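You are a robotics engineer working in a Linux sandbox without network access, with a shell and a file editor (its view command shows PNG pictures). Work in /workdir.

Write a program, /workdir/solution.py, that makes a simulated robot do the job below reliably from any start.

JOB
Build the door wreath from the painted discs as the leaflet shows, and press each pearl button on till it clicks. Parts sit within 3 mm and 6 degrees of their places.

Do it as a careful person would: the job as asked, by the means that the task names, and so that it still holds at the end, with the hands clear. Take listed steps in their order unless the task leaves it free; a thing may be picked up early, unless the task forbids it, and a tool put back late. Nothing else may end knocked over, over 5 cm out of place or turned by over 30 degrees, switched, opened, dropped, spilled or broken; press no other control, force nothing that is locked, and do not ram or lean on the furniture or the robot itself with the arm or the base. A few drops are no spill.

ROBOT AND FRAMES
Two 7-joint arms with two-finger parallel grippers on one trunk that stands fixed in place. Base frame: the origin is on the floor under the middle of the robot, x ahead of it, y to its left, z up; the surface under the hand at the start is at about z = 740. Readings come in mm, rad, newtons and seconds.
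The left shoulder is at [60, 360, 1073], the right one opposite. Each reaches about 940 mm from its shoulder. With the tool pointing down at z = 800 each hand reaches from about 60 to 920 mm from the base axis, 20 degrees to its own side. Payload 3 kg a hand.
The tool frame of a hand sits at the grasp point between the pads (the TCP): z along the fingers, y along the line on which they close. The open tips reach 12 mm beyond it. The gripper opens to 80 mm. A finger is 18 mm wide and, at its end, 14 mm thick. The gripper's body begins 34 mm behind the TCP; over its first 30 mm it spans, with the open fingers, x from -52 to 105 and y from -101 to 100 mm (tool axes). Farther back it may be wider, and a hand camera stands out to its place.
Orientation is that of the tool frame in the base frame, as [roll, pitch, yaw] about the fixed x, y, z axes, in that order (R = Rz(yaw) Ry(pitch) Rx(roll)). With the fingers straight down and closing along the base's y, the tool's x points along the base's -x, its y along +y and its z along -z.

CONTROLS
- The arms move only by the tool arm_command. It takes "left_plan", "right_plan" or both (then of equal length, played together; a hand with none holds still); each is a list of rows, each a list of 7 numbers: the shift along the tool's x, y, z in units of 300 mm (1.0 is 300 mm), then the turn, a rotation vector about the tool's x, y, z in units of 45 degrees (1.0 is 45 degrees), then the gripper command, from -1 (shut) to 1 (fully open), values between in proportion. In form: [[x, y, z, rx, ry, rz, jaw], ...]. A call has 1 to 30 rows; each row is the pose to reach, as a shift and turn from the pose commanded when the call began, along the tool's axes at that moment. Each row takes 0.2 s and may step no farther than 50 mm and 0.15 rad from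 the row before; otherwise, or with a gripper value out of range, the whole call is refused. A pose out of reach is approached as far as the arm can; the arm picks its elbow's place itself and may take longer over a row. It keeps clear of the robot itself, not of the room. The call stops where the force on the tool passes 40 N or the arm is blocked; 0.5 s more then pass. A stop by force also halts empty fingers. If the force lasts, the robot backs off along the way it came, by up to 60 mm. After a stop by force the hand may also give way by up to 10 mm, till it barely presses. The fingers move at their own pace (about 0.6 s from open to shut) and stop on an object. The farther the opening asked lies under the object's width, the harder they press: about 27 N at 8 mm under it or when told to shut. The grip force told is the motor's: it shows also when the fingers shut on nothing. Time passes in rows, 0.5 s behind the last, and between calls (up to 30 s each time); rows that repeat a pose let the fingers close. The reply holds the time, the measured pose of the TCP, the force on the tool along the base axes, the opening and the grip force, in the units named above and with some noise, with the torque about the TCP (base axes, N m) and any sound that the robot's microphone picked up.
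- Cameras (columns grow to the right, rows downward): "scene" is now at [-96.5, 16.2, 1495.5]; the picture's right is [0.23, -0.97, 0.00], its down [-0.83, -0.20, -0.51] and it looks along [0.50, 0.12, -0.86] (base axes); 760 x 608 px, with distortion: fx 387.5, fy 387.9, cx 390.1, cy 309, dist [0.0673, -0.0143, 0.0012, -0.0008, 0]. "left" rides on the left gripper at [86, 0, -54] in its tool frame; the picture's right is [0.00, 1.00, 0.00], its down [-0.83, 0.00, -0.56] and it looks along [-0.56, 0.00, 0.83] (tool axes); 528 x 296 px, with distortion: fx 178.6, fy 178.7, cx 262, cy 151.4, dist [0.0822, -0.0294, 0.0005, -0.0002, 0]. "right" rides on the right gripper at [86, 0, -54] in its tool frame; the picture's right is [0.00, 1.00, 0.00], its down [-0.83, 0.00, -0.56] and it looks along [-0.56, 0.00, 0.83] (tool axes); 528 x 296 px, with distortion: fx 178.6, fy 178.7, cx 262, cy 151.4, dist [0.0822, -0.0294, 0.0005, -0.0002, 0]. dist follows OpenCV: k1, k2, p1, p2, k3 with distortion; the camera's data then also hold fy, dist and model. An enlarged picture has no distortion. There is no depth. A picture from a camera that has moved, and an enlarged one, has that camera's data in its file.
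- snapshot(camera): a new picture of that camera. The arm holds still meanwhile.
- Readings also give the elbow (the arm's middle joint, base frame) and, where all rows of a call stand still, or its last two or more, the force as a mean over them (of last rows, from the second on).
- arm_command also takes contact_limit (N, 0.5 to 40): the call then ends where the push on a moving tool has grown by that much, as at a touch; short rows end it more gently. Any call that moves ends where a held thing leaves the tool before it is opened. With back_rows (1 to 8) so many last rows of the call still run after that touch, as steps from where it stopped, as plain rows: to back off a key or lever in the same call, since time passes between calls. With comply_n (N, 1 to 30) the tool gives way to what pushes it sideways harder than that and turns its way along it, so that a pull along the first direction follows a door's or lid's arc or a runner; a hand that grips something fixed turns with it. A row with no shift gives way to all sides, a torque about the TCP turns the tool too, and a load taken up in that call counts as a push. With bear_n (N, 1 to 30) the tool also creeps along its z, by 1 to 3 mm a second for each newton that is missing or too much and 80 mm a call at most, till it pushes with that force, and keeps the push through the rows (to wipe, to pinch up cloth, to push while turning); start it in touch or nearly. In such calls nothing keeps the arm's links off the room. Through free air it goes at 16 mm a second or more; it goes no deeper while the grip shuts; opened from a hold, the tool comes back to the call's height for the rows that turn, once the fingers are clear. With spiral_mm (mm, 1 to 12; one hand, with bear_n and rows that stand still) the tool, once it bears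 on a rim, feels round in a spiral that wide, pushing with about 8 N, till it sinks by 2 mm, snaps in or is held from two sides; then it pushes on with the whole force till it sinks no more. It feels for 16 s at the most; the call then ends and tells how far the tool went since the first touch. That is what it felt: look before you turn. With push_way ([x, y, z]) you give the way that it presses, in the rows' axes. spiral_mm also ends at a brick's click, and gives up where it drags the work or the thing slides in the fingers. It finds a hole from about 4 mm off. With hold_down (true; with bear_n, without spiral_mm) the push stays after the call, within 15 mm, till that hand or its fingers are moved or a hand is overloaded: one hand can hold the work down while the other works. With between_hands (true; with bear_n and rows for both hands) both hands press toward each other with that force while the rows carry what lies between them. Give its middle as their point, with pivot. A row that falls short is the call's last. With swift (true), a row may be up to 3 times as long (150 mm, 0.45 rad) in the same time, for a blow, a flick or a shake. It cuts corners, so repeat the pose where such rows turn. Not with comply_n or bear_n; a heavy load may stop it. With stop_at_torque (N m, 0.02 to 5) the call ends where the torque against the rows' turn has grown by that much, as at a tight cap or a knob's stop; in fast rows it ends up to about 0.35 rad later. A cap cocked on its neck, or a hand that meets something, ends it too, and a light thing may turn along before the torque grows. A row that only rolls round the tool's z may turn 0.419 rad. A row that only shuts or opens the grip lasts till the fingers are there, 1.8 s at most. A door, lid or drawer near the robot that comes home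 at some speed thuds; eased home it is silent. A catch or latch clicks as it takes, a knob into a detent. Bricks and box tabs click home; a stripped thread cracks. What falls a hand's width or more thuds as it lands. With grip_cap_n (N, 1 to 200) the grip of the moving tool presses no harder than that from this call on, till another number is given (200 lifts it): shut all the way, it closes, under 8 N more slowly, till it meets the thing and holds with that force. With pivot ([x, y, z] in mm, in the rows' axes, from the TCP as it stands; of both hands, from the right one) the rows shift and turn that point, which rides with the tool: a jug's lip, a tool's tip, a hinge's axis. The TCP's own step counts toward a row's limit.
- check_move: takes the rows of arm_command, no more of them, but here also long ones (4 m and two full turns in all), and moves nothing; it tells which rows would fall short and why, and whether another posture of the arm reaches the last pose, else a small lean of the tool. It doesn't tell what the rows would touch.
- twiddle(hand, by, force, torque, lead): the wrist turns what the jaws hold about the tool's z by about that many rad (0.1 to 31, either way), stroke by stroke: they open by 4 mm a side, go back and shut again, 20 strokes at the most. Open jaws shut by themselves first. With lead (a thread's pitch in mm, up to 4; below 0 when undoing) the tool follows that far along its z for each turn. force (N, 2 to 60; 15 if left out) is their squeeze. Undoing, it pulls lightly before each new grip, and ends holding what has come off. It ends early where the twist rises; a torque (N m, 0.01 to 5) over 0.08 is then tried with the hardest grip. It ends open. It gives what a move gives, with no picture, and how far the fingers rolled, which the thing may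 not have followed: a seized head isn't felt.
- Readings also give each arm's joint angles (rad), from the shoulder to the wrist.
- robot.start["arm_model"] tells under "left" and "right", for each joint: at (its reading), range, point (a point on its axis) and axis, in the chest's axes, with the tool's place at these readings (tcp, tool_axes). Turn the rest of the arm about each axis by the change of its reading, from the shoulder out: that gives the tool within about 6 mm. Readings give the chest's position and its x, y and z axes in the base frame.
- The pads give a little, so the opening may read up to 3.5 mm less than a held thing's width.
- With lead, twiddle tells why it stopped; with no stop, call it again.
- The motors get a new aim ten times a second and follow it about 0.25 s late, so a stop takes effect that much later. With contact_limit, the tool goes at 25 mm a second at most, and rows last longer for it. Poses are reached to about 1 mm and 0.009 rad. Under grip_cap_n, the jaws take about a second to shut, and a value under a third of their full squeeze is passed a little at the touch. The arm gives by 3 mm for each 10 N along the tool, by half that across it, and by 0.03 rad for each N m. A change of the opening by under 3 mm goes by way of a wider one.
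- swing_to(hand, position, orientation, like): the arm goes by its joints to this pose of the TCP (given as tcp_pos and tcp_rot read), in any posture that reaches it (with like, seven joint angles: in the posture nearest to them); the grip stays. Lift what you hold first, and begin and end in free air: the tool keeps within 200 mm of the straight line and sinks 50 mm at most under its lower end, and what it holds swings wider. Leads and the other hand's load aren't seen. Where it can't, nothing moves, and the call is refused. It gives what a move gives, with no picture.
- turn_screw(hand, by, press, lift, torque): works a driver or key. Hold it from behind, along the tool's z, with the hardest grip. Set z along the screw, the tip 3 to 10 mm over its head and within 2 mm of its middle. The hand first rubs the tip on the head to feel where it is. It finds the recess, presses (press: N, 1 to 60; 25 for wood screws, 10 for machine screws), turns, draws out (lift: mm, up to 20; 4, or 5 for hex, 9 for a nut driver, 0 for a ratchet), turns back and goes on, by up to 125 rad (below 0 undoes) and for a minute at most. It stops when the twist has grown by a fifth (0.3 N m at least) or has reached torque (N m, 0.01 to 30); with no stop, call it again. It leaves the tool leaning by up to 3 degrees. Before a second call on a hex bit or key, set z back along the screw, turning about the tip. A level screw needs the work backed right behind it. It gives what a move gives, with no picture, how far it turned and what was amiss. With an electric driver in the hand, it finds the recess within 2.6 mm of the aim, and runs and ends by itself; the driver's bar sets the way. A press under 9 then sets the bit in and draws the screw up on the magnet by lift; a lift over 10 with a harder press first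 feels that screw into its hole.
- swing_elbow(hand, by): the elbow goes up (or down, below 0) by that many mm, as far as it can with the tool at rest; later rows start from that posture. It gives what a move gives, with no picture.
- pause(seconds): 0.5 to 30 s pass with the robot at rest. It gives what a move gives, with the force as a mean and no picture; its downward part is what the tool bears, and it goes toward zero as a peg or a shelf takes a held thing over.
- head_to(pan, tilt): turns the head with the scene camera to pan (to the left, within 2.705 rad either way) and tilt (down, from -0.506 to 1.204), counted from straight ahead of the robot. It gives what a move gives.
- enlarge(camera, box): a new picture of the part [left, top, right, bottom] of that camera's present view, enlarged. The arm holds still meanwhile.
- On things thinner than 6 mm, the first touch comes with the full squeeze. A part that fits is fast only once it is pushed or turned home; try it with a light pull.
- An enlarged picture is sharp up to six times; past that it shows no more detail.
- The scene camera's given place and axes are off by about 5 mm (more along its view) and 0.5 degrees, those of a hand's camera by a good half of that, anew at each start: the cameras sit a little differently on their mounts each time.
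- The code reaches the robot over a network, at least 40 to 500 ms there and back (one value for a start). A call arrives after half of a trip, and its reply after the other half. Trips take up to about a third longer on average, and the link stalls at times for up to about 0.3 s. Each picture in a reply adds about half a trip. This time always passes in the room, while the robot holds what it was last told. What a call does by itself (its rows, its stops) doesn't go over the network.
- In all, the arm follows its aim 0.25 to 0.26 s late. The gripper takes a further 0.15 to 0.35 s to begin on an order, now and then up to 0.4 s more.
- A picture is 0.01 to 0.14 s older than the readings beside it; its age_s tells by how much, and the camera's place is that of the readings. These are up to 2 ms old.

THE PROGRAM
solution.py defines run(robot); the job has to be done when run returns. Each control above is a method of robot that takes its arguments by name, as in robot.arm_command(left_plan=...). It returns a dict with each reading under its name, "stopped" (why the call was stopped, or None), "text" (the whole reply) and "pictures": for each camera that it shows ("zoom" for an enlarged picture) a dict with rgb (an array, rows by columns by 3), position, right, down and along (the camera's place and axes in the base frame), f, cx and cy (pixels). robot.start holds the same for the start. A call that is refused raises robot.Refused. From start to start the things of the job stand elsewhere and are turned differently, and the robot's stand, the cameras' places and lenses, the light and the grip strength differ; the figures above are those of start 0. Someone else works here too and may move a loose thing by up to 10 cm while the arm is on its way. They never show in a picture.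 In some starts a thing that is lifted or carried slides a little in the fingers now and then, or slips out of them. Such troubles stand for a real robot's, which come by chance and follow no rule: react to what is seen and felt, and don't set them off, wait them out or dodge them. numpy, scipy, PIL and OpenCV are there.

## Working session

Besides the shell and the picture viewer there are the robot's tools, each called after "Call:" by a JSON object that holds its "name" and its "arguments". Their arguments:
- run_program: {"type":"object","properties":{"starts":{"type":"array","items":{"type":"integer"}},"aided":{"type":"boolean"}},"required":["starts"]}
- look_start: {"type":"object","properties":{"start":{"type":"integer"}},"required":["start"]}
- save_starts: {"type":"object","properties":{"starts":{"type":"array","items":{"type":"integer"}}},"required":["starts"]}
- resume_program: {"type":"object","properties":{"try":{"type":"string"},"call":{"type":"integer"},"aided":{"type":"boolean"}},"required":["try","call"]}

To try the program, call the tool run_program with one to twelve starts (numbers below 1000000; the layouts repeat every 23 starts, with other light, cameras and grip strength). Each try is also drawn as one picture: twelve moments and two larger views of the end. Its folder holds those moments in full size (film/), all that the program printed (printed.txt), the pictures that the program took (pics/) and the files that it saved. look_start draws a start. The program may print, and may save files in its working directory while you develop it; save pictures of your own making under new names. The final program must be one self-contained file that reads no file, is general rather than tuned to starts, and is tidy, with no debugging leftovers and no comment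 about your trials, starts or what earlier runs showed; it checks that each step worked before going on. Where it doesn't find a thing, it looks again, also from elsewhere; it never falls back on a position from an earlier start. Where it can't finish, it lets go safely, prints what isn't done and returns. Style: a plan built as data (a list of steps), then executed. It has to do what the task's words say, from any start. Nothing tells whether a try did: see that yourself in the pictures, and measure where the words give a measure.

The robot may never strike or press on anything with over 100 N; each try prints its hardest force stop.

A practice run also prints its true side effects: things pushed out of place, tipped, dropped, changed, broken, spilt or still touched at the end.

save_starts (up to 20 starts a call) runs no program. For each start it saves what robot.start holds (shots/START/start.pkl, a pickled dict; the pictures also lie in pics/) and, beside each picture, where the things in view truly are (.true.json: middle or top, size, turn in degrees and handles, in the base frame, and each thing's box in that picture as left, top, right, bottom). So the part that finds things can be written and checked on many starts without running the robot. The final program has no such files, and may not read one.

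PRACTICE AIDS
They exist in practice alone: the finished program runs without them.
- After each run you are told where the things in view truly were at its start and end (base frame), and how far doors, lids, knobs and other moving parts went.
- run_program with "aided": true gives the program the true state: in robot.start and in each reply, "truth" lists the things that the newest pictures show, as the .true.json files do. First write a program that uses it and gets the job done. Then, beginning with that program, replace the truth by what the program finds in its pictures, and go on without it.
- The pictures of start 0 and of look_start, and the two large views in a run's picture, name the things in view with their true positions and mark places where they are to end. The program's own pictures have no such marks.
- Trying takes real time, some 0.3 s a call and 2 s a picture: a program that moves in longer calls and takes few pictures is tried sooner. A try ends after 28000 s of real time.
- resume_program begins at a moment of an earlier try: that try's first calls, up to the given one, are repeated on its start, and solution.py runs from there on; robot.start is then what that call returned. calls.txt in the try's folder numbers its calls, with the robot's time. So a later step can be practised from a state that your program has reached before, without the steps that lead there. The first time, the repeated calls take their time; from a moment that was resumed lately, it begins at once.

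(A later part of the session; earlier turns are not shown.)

View /workdir/v/a.png

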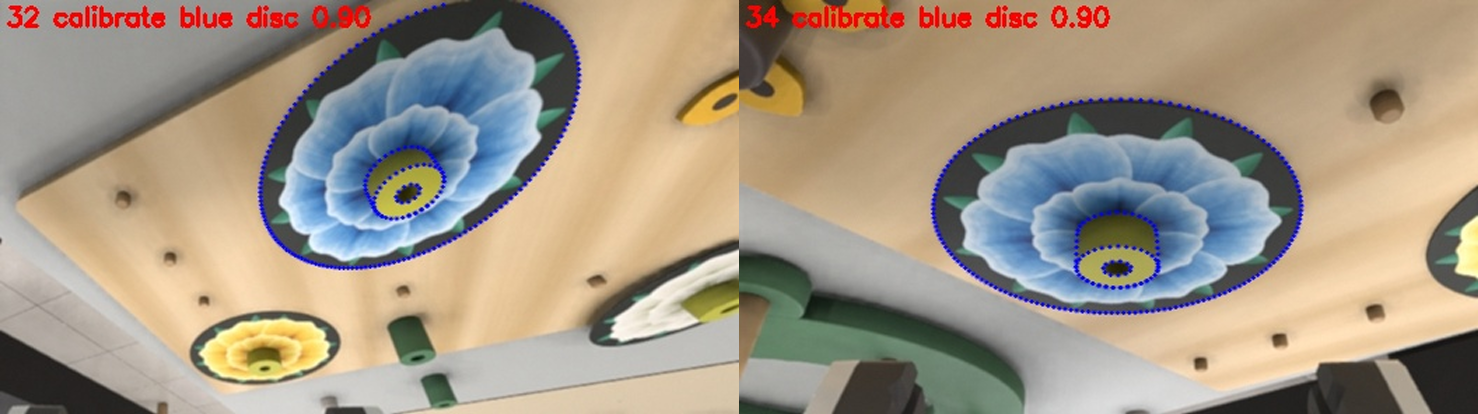

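```bash
cd /workdir; wc -l src/*.py; cat src/a_geometry.py src/b_shapes.py
```

```text
  100 src/a_geometry.py
  192 src/b_shapes.py
  234 src/c_vision.py
  204 src/d_world.py
  380 src/e_hands.py
  111 src/f_finding.py
  280 src/g_survey.py
  193 src/h_planning.py
  236 src/i_builder.py
 1930 total
"""Build the door wreath with a two-armed robot.

Lengths are in mm, angles in degrees, and a pose is a 4 x 4 matrix in the robot's base frame.
PLAN lists the leaflet's steps; Builder carries them out and checks each one.
"""
from dataclasses import dataclass
from itertools import accumulate, product

import cv2
import numpy as np
from numpy.linalg import inv, norm
from scipy.optimize import linear_sum_assignment
from scipy.spatial.transform import Rotation

# ------------------------------------------------------------------------------------ poses

X, Y, Z = np.eye(3)


class Setback(Exception):
    """An action did not work out; the step may be tried again."""


def shift(offsets):
    """Poses that translate by the offsets."""
    offsets = np.asarray(offsets, float)
    poses = np.tile(np.eye(4), offsets.shape[:-1] + (1, 1))
    poses[..., :3, 3] = offsets
    return poses


def turn(axis, degrees):
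    """Poses that rotate about the axis; the axis' length scales the angle."""
    vectors = np.radians(degrees)[..., None] * axis
    poses = shift(np.zeros_like(vectors))
    matrices = Rotation.from_rotvec(vectors.reshape(-1, 3)).as_matrix()
    poses[..., :3, :3] = matrices.reshape(vectors.shape + (3,))
    return poses


def spot(poses):
    """The origins of poses."""
    return poses[..., :3, 3]


def placed(poses, points):
    """Points given in the frames of the poses, in the outer frame."""
    return points @ np.swapaxes(poses[..., :3, :3], -1, -2) + spot(poses)[..., None, :]


def unit(vectors):
    return vectors / (norm(vectors, axis=-1, keepdims=True) + 1e-9)


def dot(a, b):
    return (a * b).sum(-1)


def angle_between(a, b):
    return np.degrees(np.arccos(np.clip(dot(unit(a), unit(b)), -1, 1)))


def tilt(poses):
    """How far the z axes of poses are from pointing up."""
    return angle_between(poses[..., :3, 2], Z)


def heading(vectors):
    return np.degrees(np.arctan2(vectors[..., 1], vectors[..., 0]))


def polar(radius, degrees, height=0.0):
    angle = np.radians(degrees)
    return np.stack(np.broadcast_arrays(radius * np.cos(angle), radius * np.sin(angle), height), -1)


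def rotation_vector(poses):
    """The turns of poses as rotation vectors, in radians."""
    return Rotation.from_matrix(poses[..., :3, :3]).as_rotvec()


def turn_between(a, b):
    """The angles between the orientations of poses."""
    return np.degrees(norm(rotation_vector(inv(a) @ b), axis=-1))


def blend(a, b, share):
    """The pose that lies that share of the way from one pose to another."""
    return a @ shift(share * spot(inv(a) @ b)) @ turn(rotation_vector(inv(a) @ b), np.degrees(share))


def grid(xs, ys, z=0.0):
    return np.array(list(product(xs, ys, [z])), float)


def fingers_down(yaw=0.0, pitch=0.0):
    """Tool poses that point down; a positive pitch raises the camera's side."""
    return turn(Z, yaw) @ turn(Y, 180.0 + np.asarray(pitch))


# ----------------------------------------------------------------------------------- shapes


def circle(radius, height, centre=(0, 0), start=0, end=360):
    return polar(radius, np.linspace(start, end, 73), height) + [*centre, 0]


def rectangle(x0, x1, y0, y1, height):
    return np.array([(x0, y0, height), (x1, y0, height), (x1, y1, height), (x0, y1, height),
                     (x0, y0, height)], float)


def mirrored(*lines):
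    return [np.asarray(line) * [1, side, 1] for line in lines for side in (1, -1)]


def flat(height, *corners):
    return np.array([(x, y, height) for x, y in corners])


def turned(*profile, centre=(0, 0)):
    """The vertices of a convex turned solid, from its (radius, height) profile."""
    return np.vstack([circle(radius, height, centre)[:-1:2] for radius, height in profile])


def along(line, spacing):
    """Evenly spaced points on a polyline, and its direction at each."""
    legs = np.diff(line, axis=0)
    run = np.r_[0, np.cumsum(norm(legs, axis=1))]
    count = max(int(run[-1] / spacing), 6)
    marks = (np.arange(count) + 0.5) * run[-1] / count
    leg = np.searchsorted(run, marks) - 1
    directions = unit(legs[leg])
    return line[leg] + directions * (marks - run[leg])[:, None], directions


class Shape:
    """The edges that a rigid thing shows.

    They are the silhouettes of its convex solids and the lines on its upper and under faces.
    Covers are upright cylinders (x, y, radius, bottom, top) that hide what lies behind them.
    """

    def __init__(self, spacing, solids=(), upper=(), under=(), covers=()):
        self.spacing, self.solids, self.upper, self.under = spacing, solids, upper, under
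        self.covers = np.reshape(covers, (-1, 5))
        self.lines = [[along(line, spacing) for line in lines] for lines in (upper, under)]

    def edges(self, view, pose):
        """Points on the edges that the view shows, and the edges' normals in its picture."""
        eye = placed(inv(pose), view.eye[None])[0]
        pieces = [(np.zeros((0, 3)), np.zeros((0, 3)))]
        for solid in self.solids:
            pixels = view.project(placed(pose, solid)).astype(np.float32)
            hull = cv2.convexHull(pixels, returnPoints=False)[:, 0]
            pieces.append(along(solid[np.r_[hull, hull[0]]], self.spacing))
        for lines, facing in zip(self.lines, (1, -1)):
            pieces += [line for line in lines if facing * unit(eye - line[0][0])[2] > 0.12]
        points, directions = (np.vstack(column) for column in zip(*pieces))
        shown = ~self.covered(points, eye)
        points, directions = placed(pose, points[shown]), directions[shown] @ pose[:3, :3].T
        tangents = unit(view.project(points + 0.1 * directions) - view.project(points))
        shown = view.shows(points)
        return points[shown], tangents[shown, ::-1] * [1, -1]

    def covered(self, points, eye):
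        rays = (eye - points)[:, None]
        centres = self.covers[:, :2] - points[:, None, :2]
        rise = np.maximum(rays[..., 2], 1e-6)
        enter = np.maximum(self.covers[:, 3] - points[:, None, 2], 0.3) / rise
        leave = (self.covers[:, 4] - points[:, None, 2]) / rise
        nearest = dot(centres, rays[..., :2]) / (dot(rays[..., :2], rays[..., :2]) + 1e-9)
        miss = norm(np.clip(nearest, enter, leave)[..., None] * rays[..., :2] - centres, axis=-1)
        return ((leave > enter) & (miss < self.covers[:, 2] - 0.3)).any(1)


@dataclass(eq=False)
class Kind:
    """A kind of loose part. Its origin is the middle of its underside."""
    name: str
    count: int
    shape: Shape
    radius: float  # of the round body that the fingers hold
    height: float
    span: float = 0.0  # radius of the plate or wings round the body
    deck: float = 0.0  # their thickness
    crown: float = 0.0  # height of the body's rounded top
    reversible: bool = False
    keyed: bool = False  # fits its post only when turned right
    clicks: bool = False
    rights_itself: float = 0.0  # the tilt from which it falls back on its underside

    @property
    def extent(self):
        return max(self.span, self.radius)

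    def lowest(self, poses):
        """The height of the part's lowest point in each pose."""
        return placed(poses, np.vstack([*self.shape.solids, circle(0.9 * self.span, 0)]))[..., 2].min(-1)


BORE = 4.54


def spacer(name, height, rights_itself):
    shape = Shape(1.2, [turned((10.45, 0), (10.9, 0.45), (10.9, height - 0.45), (10.45, height))],
                  upper=[circle(10.77, height - 0.13), circle(BORE, height)],
                  under=[circle(10.77, 0.13), circle(BORE, 0)])
    return Kind(name, 3, shape, 10.9, height, reversible=True, rights_itself=rights_itself)


def disc(colour):
    hub, plate = turned((13.4, 1.2), (13.4, 13.55), (12.95, 14)), np.vstack([circle(60, 0), circle(60, 1.2)])
    shape = Shape(2.5, [hub, plate], upper=[circle(13.27, 13.87), circle(BORE, 14)], covers=[(0, 0, 13.4, 0, 14)])
    return Kind(colour + " disc", 1, shape, 13.4, 14, span=60, deck=1.2, rights_itself=30)


def ornament(name, span, *lines):
    knob = turned((10.45, 4.5), (10.45, 16.3), (10, 17.3), (9, 17.7))
    shape = Shape(1.8, [knob], upper=mirrored(*lines), covers=[(0, 0, 10.45, 0, 17.5)])
    return Kind(name, 1, shape, 10.45, 17.7, span=span, deck=4.5, crown=1.4, keyed=True,
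                rights_itself=30)


SHORT = spacer("short spacer", 12, rights_itself=40)
TALL = spacer("tall spacer", 28, rights_itself=24)
DISCS = RED, PINK, VIOLET, WHITE, BLUE, YELLOW = [
    disc(colour) for colour in ("red", "pink", "violet", "white", "blue", "yellow")]
PEARL = Kind("pearl button", 6,
             Shape(1.0, [turned((9, 0), (9, 12), (7.7, 14.6), (4, 15.7), (0.5, 16))],
                   under=[circle(9, 0), circle(4.3, 0)]),
             9, 16, crown=4, clicks=True, rights_itself=32)
BOW = ornament(
    "bow", 45,
    flat(4, (7.8, 10.9), (15.1, 24.4), (17.9, 32.1), (18.3, 38.2), (14.1, 41.7), (7.7, 43.9),
         (0.1, 43.9), (-5.9, 42.2), (-9, 36.2), (-9.9, 28.9), (-5.6, 11.8)),
    flat(3, (-7.8, 10.6), (-26.3, 27), (-29.1, 26.9), (-31, 21.8), (-34, 17.3), (-32.4, 14.3),
         (-11.1, 5.6)))
BUTTERFLY = ornament(
    "butterfly", 45,
    flat(4.2, (10.1, 9), (17.2, 14.5), (26, 23), (27.6, 29.7), (27.5, 35.4), (21, 36.6),
         (14, 35.8), (2.6, 26.7), (0.9, 19), (0.3, 12)),
    flat(3.9, (-0.3, 12), (-1.2, 22.2), (-11.5, 27.1), (-21.5, 20.4), (-18, 10.7), (-8.9, 7.7)),
    circle(4, 4.5, (16.9, 26)), circle(2.2, 4.5, (8.9, 19)), circle(3, 4.2, (-12.1, 18)))
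KINDS = [SHORT, TALL, *DISCS, PEARL, BOW, BUTTERFLY]


# The fixtures' origins are on the table. The ring's x axis points at its hanger.
TABLE_HEIGHT = 740.0
RING_TOP, RING_INNER, RING_OUTER = 13.8, 71.2, 125.0
HANGER = (134.2, 0)
BOARD_TOP, BOARD_HALF = 9.2, (167.3, 131.5)
BOARD_PINS = [(103, 65), (0, -65), (-103, 65), (118, -65),
              *[(x, y + step) for x, y in ((0, 68), (-114.5, -67)) for step in (-44, 0, 44)]]
TABLE_FRONT, TABLE_HALF = -200.0, 600.0
TABLE = Shape(12, upper=[flat(0, (TABLE_FRONT, 400), (TABLE_FRONT, -TABLE_HALF), (300, -TABLE_HALF))])
LEAFLET_AHEAD, LEAFLET_HALF, LEAFLET_TOP, LEAFLET_SLOPE = 191.0, 210.0, 265.5, 1.732
LEAFLET = Shape(8, upper=[frame[:, [0, 1, 0]] / [LEAFLET_SLOPE, 1, 1] for frame in (
    rectangle(5.7, LEAFLET_TOP, -LEAFLET_HALF, LEAFLET_HALF, 0), rectangle(12.7, 238.7, -201, 201, 0))])
BOARD_PLACES = [(8, 315, 0), (8, -315, 0)]
BOARD = Shape(8, upper=[rectangle(-BOARD_HALF[0], BOARD_HALF[0], -BOARD_HALF[1], BOARD_HALF[1],
                                  BOARD_TOP)])


@dataclass(frozen=True)
class Peg:
    """A round peg or a square-tipped post on the ring."""
    bearing: float
    top: float
    square: bool = False

    @property
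    def offset(self):
        return polar(138 if self.square else 98, self.bearing)

    def solids(self, level):
        """Its solids above the level."""
        centre, top = self.offset[:2], self.top
        if not self.square:
            return [turned((4, level), (4, top - 1.8), (2.7, top), centre=centre)]
        tip = [rectangle(-half, half, -half, half, z)[:4] + self.offset
               for half, z in ((4, POST_SHOULDER), (4, top - 1.7), (2.8, top))]
        return [np.vstack(tip), turned((7, RING_TOP), (7, POST_SHOULDER), centre=centre)]


POST_SHOULDER = 50.2
SHORT_PEGS = RED_PEG, PINK_PEG, VIOLET_PEG = [Peg(bearing, 47.5) for bearing in (150, 30, -90)]
TALL_PEGS = WHITE_PEG, BLUE_PEG, YELLOW_PEG = [Peg(bearing, 63.5) for bearing in (-150, 90, -30)]
POSTS = BUTTERFLY_POST, BOW_POST = [Peg(bearing, 61.6, square=True) for bearing in (-60, 180)]
PEGS = SHORT_PEGS + TALL_PEGS + POSTS
```

```bash
cd /workdir; cat src/c_vision.py src/d_world.py
```

```text
# ----------------------------------------------------------------------------------- vision

FIXED, FREE = 0.01, 30.0
ON_TABLE = (FREE, FREE, FIXED, FIXED, FIXED, FREE)  # slack along and about x, y and z
LEVEL, LOOSE = (FREE, FREE, 1.0, FIXED, FIXED, FREE), (FREE, FREE, 1.0, 15, 15, FREE)
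MOUNT_SLACK = np.array([5, 5, 5, 0.6, 0.6, 0.6])  # of a camera


def gradients(image):
    smooth = cv2.GaussianBlur(image, (0, 0), 0.9)
    return [cv2.Sobel(smooth, cv2.CV_32F, *order, scale=1 / 8) for order in ((1, 0), (0, 1))]


def edge_strength(gx, gy, normals):
    """How much more the colour changes along the normals than across them."""
    nx, ny = normals[..., :1], normals[..., 1:]
    return np.maximum(norm(gx * nx + gy * ny, axis=-1) - 0.7 * norm(gy * nx - gx * ny, axis=-1), 0)


def sample(image, pixels):
    return cv2.remap(image, pixels.astype(np.float32), None, cv2.INTER_LINEAR,
                     borderMode=cv2.BORDER_REPLICATE)


def camera_pose(picture):
    """The camera's pose as the robot gives it: x to the right, y down and z along the view."""
    left, _, right = np.linalg.svd(np.column_stack([picture[key] for key in ("right", "down", "along")]))
    pose = shift(picture["position"])
    pose[:3, :3] = left @ right
    return pose


class View:
    """An enlarged picture, and the camera that took it."""

    def __init__(self, picture, source):
        self.rgb = picture["rgb"].astype(np.float32)
        self.focal, self.centre = picture["f"], np.array([picture["cx"], picture["cy"]])
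        self.size = np.array(self.rgb.shape[1::-1])
        self.given = camera_pose(picture)
        self.source, self.tool, self.opening = source, source.pose, source.opening
        self.gradients = gradients(self.rgb)
        self.edge_maps = {}

    @property
    def camera(self):
        return self.given @ self.source.mount

    @property
    def eye(self):
        return spot(self.camera)

    def local(self, points):
        camera = self.camera
        return (points - spot(camera)) @ camera[:3, :3]

    def project(self, points):
        local = self.local(points)
        return local[..., :2] / np.maximum(local[..., 2:], 1) * self.focal + self.centre

    def pixel_size(self, points):
        return self.local(points)[..., 2] / self.focal

    def shows(self, points):
        """Which points are in the picture and not behind a finger."""
        pixels = self.project(points)
        shown = ((pixels > 2) & (pixels < self.size - 3)).all(-1)
        if self.tool is not None:
            eye = placed(inv(self.tool), self.eye[None])[0]
            rays = (points - self.eye) @ self.tool[:3, :3] + 1e-9
            for box, side in product(FINGER_BOXES, (1, -1)):
                corners = (box + Y * self.opening / 2) * [1, side, 1]
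                a, b = (corners[0] - eye) / rays, (corners[1] - eye) / rays
                enter, leave = np.minimum(a, b).max(-1), np.maximum(a, b).min(-1)
                shown &= (enter > leave) | (enter > 1)
        return shown

    def colours(self, points):
        return sample(self.rgb, self.project(points)[None])[0]

    def nearest_edges(self, points, normals, reach):
        """For each point, the distance along its normal to the best edge in reach, and its weight."""
        size = self.pixel_size(points)
        pixels = max(reach / size.mean(), 1.6)
        steps = np.linspace(-pixels, pixels, 2 * int(min(pixels * 1.4 + 1, 30)) + 1)
        probes = self.project(points)[:, None] + steps[:, None] * normals[:, None]
        strength = edge_strength(*[sample(g, probes) for g in self.gradients], normals[:, None])
        before, here, after = strength[:, :-2], strength[:, 1:-1], strength[:, 2:]
        peaks = here * ((here >= before) & (here > after))
        best = np.arange(len(points)), (peaks * np.exp(-(steps[1:-1] / pixels) ** 2)).argmax(1)
        bend = np.minimum(before[best] - 2 * here[best] + after[best], -1e-6)
        nudge = np.clip((before[best] - after[best]) / bend / 2, -1, 1) * (steps[1] - steps[0])
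        return (steps[1:-1][best[1]] + nudge) * size, peaks[best] / (peaks[best] + 2.5)

    def edge_map(self, zoom):
        """Closeness to an edge of each of eight directions, in the picture shrunk by the zoom."""
        if zoom not in self.edge_maps:
            gx, gy = gradients(cv2.resize(self.rgb, None, fx=zoom, fy=zoom, interpolation=cv2.INTER_AREA))
            maps = []
            for normal in polar(1, np.arange(8) * 22.5)[:, :2].astype(np.float32):
                strength = edge_strength(gx, gy, normal)
                strength = np.maximum(strength - cv2.GaussianBlur(strength, (0, 0), 2.5), 0)
                closeness = cv2.dilate(strength / (strength + 3), np.ones((3, 3)))
                maps.append(cv2.GaussianBlur(closeness, (0, 0), 0.8))
            self.edge_maps[zoom] = np.array(maps)
        return self.edge_maps[zoom]

    def match(self, shape, pose, offsets, zoom):
        """How well the shape's edges fall on the picture's, for each offset from the pose."""
        points, normals = shape.edges(self, pose)
        stride = len(points) // 80 + 1
        points, normals = points[::stride], normals[::stride]
        maps = self.edge_map(zoom)
        pixels = ((self.project(points + offsets[:, None]) + 0.5) * zoom).astype(int)
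        columns, rows = np.clip(pixels, 0, np.array(maps.shape[:0:-1]) - 1).transpose(2, 0, 1)
        directions = np.round(heading(normals) / 22.5).astype(int) % 8
        return maps[directions, rows, columns].sum(1) / (len(points) + 4)


def agreement(shape, pose, views, tolerance=0.3):
    """The share, from 0 to 1, of the shape's edges that the views bear out."""
    total, count = 0.0, 4
    for view in views:
        points, normals = shape.edges(view, pose)
        if len(points):
            slack = max(tolerance, 0.8 * view.pixel_size(points).mean())
            gaps, weights = view.nearest_edges(points, normals, 2.5 * slack)
            total, count = total + weights @ np.exp(-0.5 * (gaps / slack) ** 2), count + len(points)
    return total / count


def refine(shape, pose, views, reaches, slack, axes=np.eye(3), calibrate=None):
    """The pose moved until the shape's edges lie on those of the views.

    Slack is how far the pose may be off along and about the axes. With calibrate, that camera's
    mount is adjusted too.
    """
    scale = np.array([1, 1, 1, *np.radians([1, 1, 1])] * 2)
    stiffness = np.diag(1 / np.r_[slack, MOUNT_SLACK] ** 2)
    middle = shape.solids[0].mean(0) if len(shape.solids) == 1 else np.zeros(3)
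    moved = np.zeros(12)
    for reach in reaches:
        pivot = placed(pose, middle[None])[0]
        rows = [np.zeros((0, 14))]
        for view in views:
            points, normals = shape.edges(view, pose)
            if len(points):
                local = view.local(points)
                pull = np.c_[normals, -dot(normals, local[:, :2]) / local[:, 2]]
                outer = pull @ view.camera[:3, :3].T
                mount = -np.c_[pull, np.cross(local, pull)] * (calibrate is not None)
                rows.append(np.c_[outer @ axes, np.cross(points - pivot, outer) @ axes, mount,
                                  np.transpose(view.nearest_edges(points, normals, reach))])
        rows = np.vstack(rows)
        jacobian, gaps, step = rows[:, :12] * scale, rows[:, 12], np.zeros(12)
        for _ in range(5):
            weights = 4 * rows[:, 13] / (1 + ((gaps - jacobian @ step) * 2.5 / reach) ** 2) ** 2
            weighted = jacobian.T * weights
            step = np.linalg.solve(weighted @ jacobian + stiffness, weighted @ gaps - stiffness @ moved)
        moved += step
        pose = shift(pivot + axes @ step[:3]) @ turn(axes @ step[3:6], 1) @ shift(-pivot) @ pose
        if calibrate:
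            calibrate.mount = calibrate.mount @ shift(step[6:9]) @ turn(step[9:], 1)
    return pose


def locate(shape, views, guesses, radius, step, slack, axes=np.eye(3), keep=4):
    """The best-fitting pose and its agreement, searched round the guesses along two of the axes."""
    marks = np.arange(-(radius // step), radius // step + 1) * step
    offsets = grid(marks, marks) @ axes.T
    zooms = [min(1, round(2 * view.pixel_size(spot(guesses[0])) / step, 2)) for view in views]
    scores = np.array([sum(view.match(shape, guess, offsets, zoom) for view, zoom in zip(views, zooms))
                       for guess in guesses])
    reaches = [max(step * factor, 0.6) for factor in (2.5, 2, 1.5, 1, 0.7, 0.5)]
    poses = [refine(shape, shift(offsets[scores[k].argmax()]) @ guesses[k], views, reaches, slack, axes)
             for k in np.argsort(-scores.max(1))[:keep]]
    fits = [agreement(shape, pose, views, 0.3 * step) for pose in poses]
    return poses[np.argmax(fits)], max(fits)


class Camera:
    """A camera that may sit a little off its given place; the mount is that difference."""
    pose = opening = None  # of the gripper that it rides on

    def __init__(self, robot, name):
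        picture = robot.start["pictures"][name]
        self.robot, self.name = robot, name
        self.frame = np.array(picture["rgb"].shape[1::-1])
        self.focal, self.centre = picture["f"], np.array([picture["cx"], picture["cy"]])
        self.distortion = picture["dist"][:2]
        self.placement = camera_pose(picture)
        self.mount = np.eye(4)
        self.cast = np.zeros(2)

    def enlarge(self, corner, size):
        box = np.round(np.r_[corner, corner + size]).astype(int).tolist()
        return View(self.robot.enlarge(camera=self.name, box=box)["pictures"]["zoom"], self)

    def photograph(self, point, span):
        """An enlarged picture that covers the span round the point."""
        local = placed(inv(self.placement @ self.mount), point[None])[0]
        ray = local[:2] / local[2]
        bulge = 1 + np.dot(self.distortion, min(ray @ ray, 2) ** np.array([1, 2]))
        share = np.clip(self.focal * span * norm(local) / local[2] ** 2 / self.frame[1], 1 / 6, 1)
        size = self.frame * share
        return self.enlarge(np.clip(self.centre + self.focal * bulge * ray - size / 2, 0, self.frame - size), size)


class Head(Camera):
    """The scene camera."""

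    def __init__(self, robot):
        super().__init__(robot, "scene")

    def align(self, seen, true):
        """Set the mount so that the camera's lines of sight to the seen points meet the true ones."""
        rows = [np.diag(1 / MOUNT_SLACK)]
        gaps = [np.zeros(6)]
        for ray, point in zip(unit(placed(inv(self.placement), seen)), placed(inv(self.placement), true)):
            rows.append(np.cross(ray, np.r_[np.eye(3), np.radians(np.cross(np.eye(3), point))]).T)
            gaps.append(np.cross(ray, point))
        change = np.linalg.lstsq(np.vstack(rows), np.concatenate(gaps), rcond=None)[0]
        self.mount = shift(change[:3]) @ turn(change[3:], 1)

    def face(self, point):
        """Turn toward the point and take a whole picture."""
        sight = point - spot(self.placement)
        dip = np.arctan2(-sight[2], norm(sight[:2]))
        self.robot.head_to(pan=float(np.radians(heading(sight))), tilt=float(np.clip(dip, 0, 1.2)))
        view = self.enlarge(np.zeros(2), self.frame)
        self.placement = view.given
        return view


# ------------------------------------------------------------------------------------ world


def prism(centre, top, half=(0, 0), radius=0.0, yaw=0.0, slope=(0, 0)):
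    """An obstacle: a rounded rectangle, raised from below to a top that may slope."""
    return np.array([*centre[:2], top, *half, radius, yaw, *slope], float)


def block(pose, centre, top, half=(0, 0), radius=0.0, slope=(0, 0)):
    """A prism given in the frame of an upright pose."""
    x, y, z = placed(pose, np.array([[*centre[:2], top]], float))[0]
    return prism((x, y), z, half, radius, heading(pose[:3, 0]), slope)


def prism_gaps(solid, points):
    """How far points lie beside a prism, and how far above it."""
    x, y, top, half_x, half_y, radius, yaw, slope_x, slope_y = solid
    cos, sin = polar(1, yaw)[:2]
    dx, dy = points[..., 0] - x, points[..., 1] - y
    u, v = dx * cos + dy * sin, dy * cos - dx * sin
    out_u, out_v = abs(u) - half_x, abs(v) - half_y
    beside = (np.hypot(np.maximum(out_u, 0), np.maximum(out_v, 0))
              + np.minimum(np.maximum(out_u, out_v), 0) - radius)
    above = (points[..., 2] - top - slope_x * u - slope_y * v) / norm([1, slope_x, slope_y])
    return beside, above


def distance(solids, points, limit):
    """The distance from each point to the nearest prism, up to the limit; negative inside one."""
    points, shape = points.reshape(-1, 3), points.shape[:-1]
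    nearest = np.full(len(points), float(limit))
    low, high = points.min(0, initial=np.inf), points.max(0, initial=-np.inf)
    for solid in solids:
        extent = norm(solid[3:5]) + solid[5]
        ceiling = solid[2] + extent * norm(solid[7:]) + limit
        if low[2] > ceiling or norm(solid[:2] - np.clip(solid[:2], low[:2], high[:2])) > extent + limit:
            continue
        near = np.flatnonzero((points[:, 2] < ceiling) & (abs(points[:, 1] - solid[1]) < extent + limit))
        beside, above = prism_gaps(solid, points[near])
        gaps = np.hypot(np.maximum(beside, 0), np.maximum(above, 0)) + np.minimum(np.maximum(beside, above), 0)
        nearest[near] = np.minimum(nearest[near], gaps)
    return nearest.reshape(shape)


@dataclass(eq=False)
class Part:
    kind: Kind
    pose: np.ndarray
    fit: float = 0.0
    measured: bool = False  # from close by

    @property
    def middle(self):
        return spot(self.pose) + self.pose[:3, 2] * self.kind.height / 2

    def prisms(self):
        kind, axis = self.kind, self.pose[:3, 2]
        lean, level = norm(axis[:2]), abs(axis[2])
        top = self.middle[2] + level * kind.height / 2 + lean * kind.radius
        solids = [prism(self.middle, top, (lean * kind.height / 2, (1 - level) * kind.radius),
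                        level * kind.radius, heading(axis))]
        if kind.span:
            slope = -axis[:2] * np.sign(axis[2]) / max(level, 0.3)
            solids.append(prism(spot(self.pose), self.pose[2, 3] + kind.deck, radius=kind.span, slope=slope))
        return solids


class Wreath:
    """The ring and the parts stacked on its pegs."""

    def __init__(self, pose):
        self.pose = pose
        self.stacks = {peg: [] for peg in PEGS}

    def level(self, peg, layers=None):
        """The height of the face that bears the next part, or the part after so many layers."""
        base = POST_SHOULDER if peg.square else RING_TOP
        return base + sum(kind.height for kind in self.stacks[peg][:layers])

    def seat(self, peg, layers=None):
        return self.pose @ shift(peg.offset + Z * self.level(peg, layers))

    def tip(self, peg):
        return placed(self.pose, (peg.offset + Z * peg.top)[None])[0]

    def mounted(self):
        """Each mounted part's kind and its offset from the ring's origin."""
        return [(kind, peg.offset + Z * self.level(peg, layer))
                for peg, stack in self.stacks.items() for layer, kind in enumerate(stack)]

    def covers(self):
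        covers = [(*peg.offset[:2], 4, 0, peg.top) for peg in PEGS]
        covers += [(*peg.offset[:2], 7, 0, POST_SHOULDER) for peg in POSTS]
        for kind, (x, y, z) in self.mounted():
            covers += [(x, y, kind.radius, z, z + kind.height - 3 * kind.clicks),
                       (x, y, kind.span, z, z + 1)]
        return np.array(covers)

    def peg_shape(self, peg):
        return Shape(0.6, peg.solids(self.level(peg)), covers=self.covers())

    def shape(self):
        solids = [solid for peg in PEGS for solid in peg.solids(min(self.level(peg), peg.top - 2))]
        lines = [circle(RING_INNER, RING_TOP), circle(7, RING_TOP, HANGER),
                 circle(18, RING_TOP, HANGER, -105, 105),
                 *[circle(RING_OUTER, RING_TOP, (0, 0), *arc) for arc in ((8, 176), (184, 296), (304, 352))],
                 *[circle(14, RING_TOP, post.offset[:2], post.bearing - 120, post.bearing + 120) for post in POSTS]]
        for kind, offset in self.mounted():
            solids += [solid + offset for solid in kind.shape.solids]
            lines += [line + offset for line in kind.shape.upper]
        return Shape(4, solids, lines, covers=self.covers())

    def prisms(self):
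        width = (RING_OUTER - RING_INNER) / 2
        solids = [block(self.pose, centre, RING_TOP, radius=width + 0.5)
                  for centre in polar(RING_INNER + width, np.arange(0, 360, 10))]
        solids.append(block(self.pose, HANGER, RING_TOP, radius=18))
        solids += [block(self.pose, post.offset, RING_TOP, radius=14) for post in POSTS]
        solids += [block(self.pose, peg.offset, peg.top, radius=7 if peg.square else 4.5) for peg in PEGS]
        return solids + [solid for kind, offset in self.mounted()
                         for solid in Part(kind, self.pose @ shift(offset)).prisms()]


class World:
    """What is known about the bench and the things on it."""

    def __init__(self):
        self.table = self.leaflet = None
        self.boards = []
        self.wreath = Wreath(None)
        self.parts = []
        self.doubt = 20.0  # how far the fixtures may be from where they were seen

    def loose(self, kind):
        return [part for part in self.parts if part.kind is kind]

    def missing(self, kind):
        """How many parts of the kind are neither mounted nor known to lie somewhere."""
        return kind.count - len(self.loose(kind)) - sum(stack.count(kind) for stack in self.wreath.stacks.values())

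    def on_table(self, points, margin=0.0):
        x, y, _ = placed(inv(self.table), points).T
        return (x > TABLE_FRONT + margin) & (abs(y) < TABLE_HALF - margin)

    def floors(self):
        """The flat things on which a part can stand."""
        return [block(self.table, (0, 0), 0, (3000, 3000)),
                *[block(board, (0, 0), BOARD_TOP, BOARD_HALF, 0.8) for board in self.boards]]

    def pins(self):
        return [block(board, (x, side * y), BOARD_TOP + 8, radius=4)
                for board, side in zip(self.boards, (1, -1)) for x, y in BOARD_PINS]

    def surroundings(self):
        """The wall, the things on the next bench, the leaflet and the robot's shoulders."""
        depth = LEAFLET_TOP / LEAFLET_SLOPE / 2
        return [block(self.table, (0, TABLE_HALF + 305), 2000, (2000, 300), self.doubt),
                block(self.table, (300, -TABLE_HALF - 350), 100, (350, 300)),
                block(self.table, (400, -TABLE_HALF - 600), 300, (350, 300)),
                block(self.leaflet, (depth, 0), LEAFLET_TOP / 2 + 2 * self.doubt, (depth, LEAFLET_HALF),
                      self.doubt, (LEAFLET_SLOPE, 0)),
                block(self.leaflet, (2 * depth + 20, 0), LEAFLET_TOP + self.doubt, (25, LEAFLET_HALF), self.doubt),
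                prism((60, 360), 1150, radius=100), prism((60, -360), 1150, radius=100)]

    def things(self, but=None):
        """The wreath and the loose parts, but for one."""
        return self.wreath.prisms() + [solid for part in self.parts if part is not but for solid in part.prisms()]

    def obstacles(self, but=None):
        return self.surroundings() + self.pins() + self.things(but)

    def solids(self, but=None):
        return self.floors() + self.obstacles(but)

    def surfaces(self, but=None):
        """The solids on which a part can rest, highest first."""
        return sorted(self.floors() + [solid for solid in self.things(but) if solid[5] > 20], key=lambda solid: -solid[2])

    def levels(self, point, but=None):
        """The heights of the surfaces on which a part near the point may rest."""
        levels = []
        for solid in self.surfaces(but):
            beside = prism_gaps(solid, point)[0]
            if beside < 20 and not any(abs(solid[2] - level) < 2 for level in levels):
                levels.append(solid[2])
            if beside < -25:
                break
        return levels

    def bears(self, part, level, but=None):
        """Whether the part could lie flat at the level: on a surface there, and clear of the higher ones."""
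        girth = 0.7 * part.kind.span or min(part.kind.radius, part.kind.height / 2) - 4
        for solid in self.surfaces(but):
            if prism_gaps(solid, part.middle)[0] < (girth if solid[2] > level + 2 else 3):
                return abs(solid[2] - level) <= 2
        return False

    def hidden(self, point, eye, solids):
        """Whether one of the solids covers the point, as seen from the eye."""
        heights = TABLE_HEIGHT + np.r_[BOARD_TOP + 0.7, np.arange(13, 76, 3), np.arange(80, 270, 10)]
        line = point + np.outer((heights - point[2]) / (eye - point)[2], eye - point)
        return distance(solids, line[heights < eye[2]], 5).min() < 0.5
```

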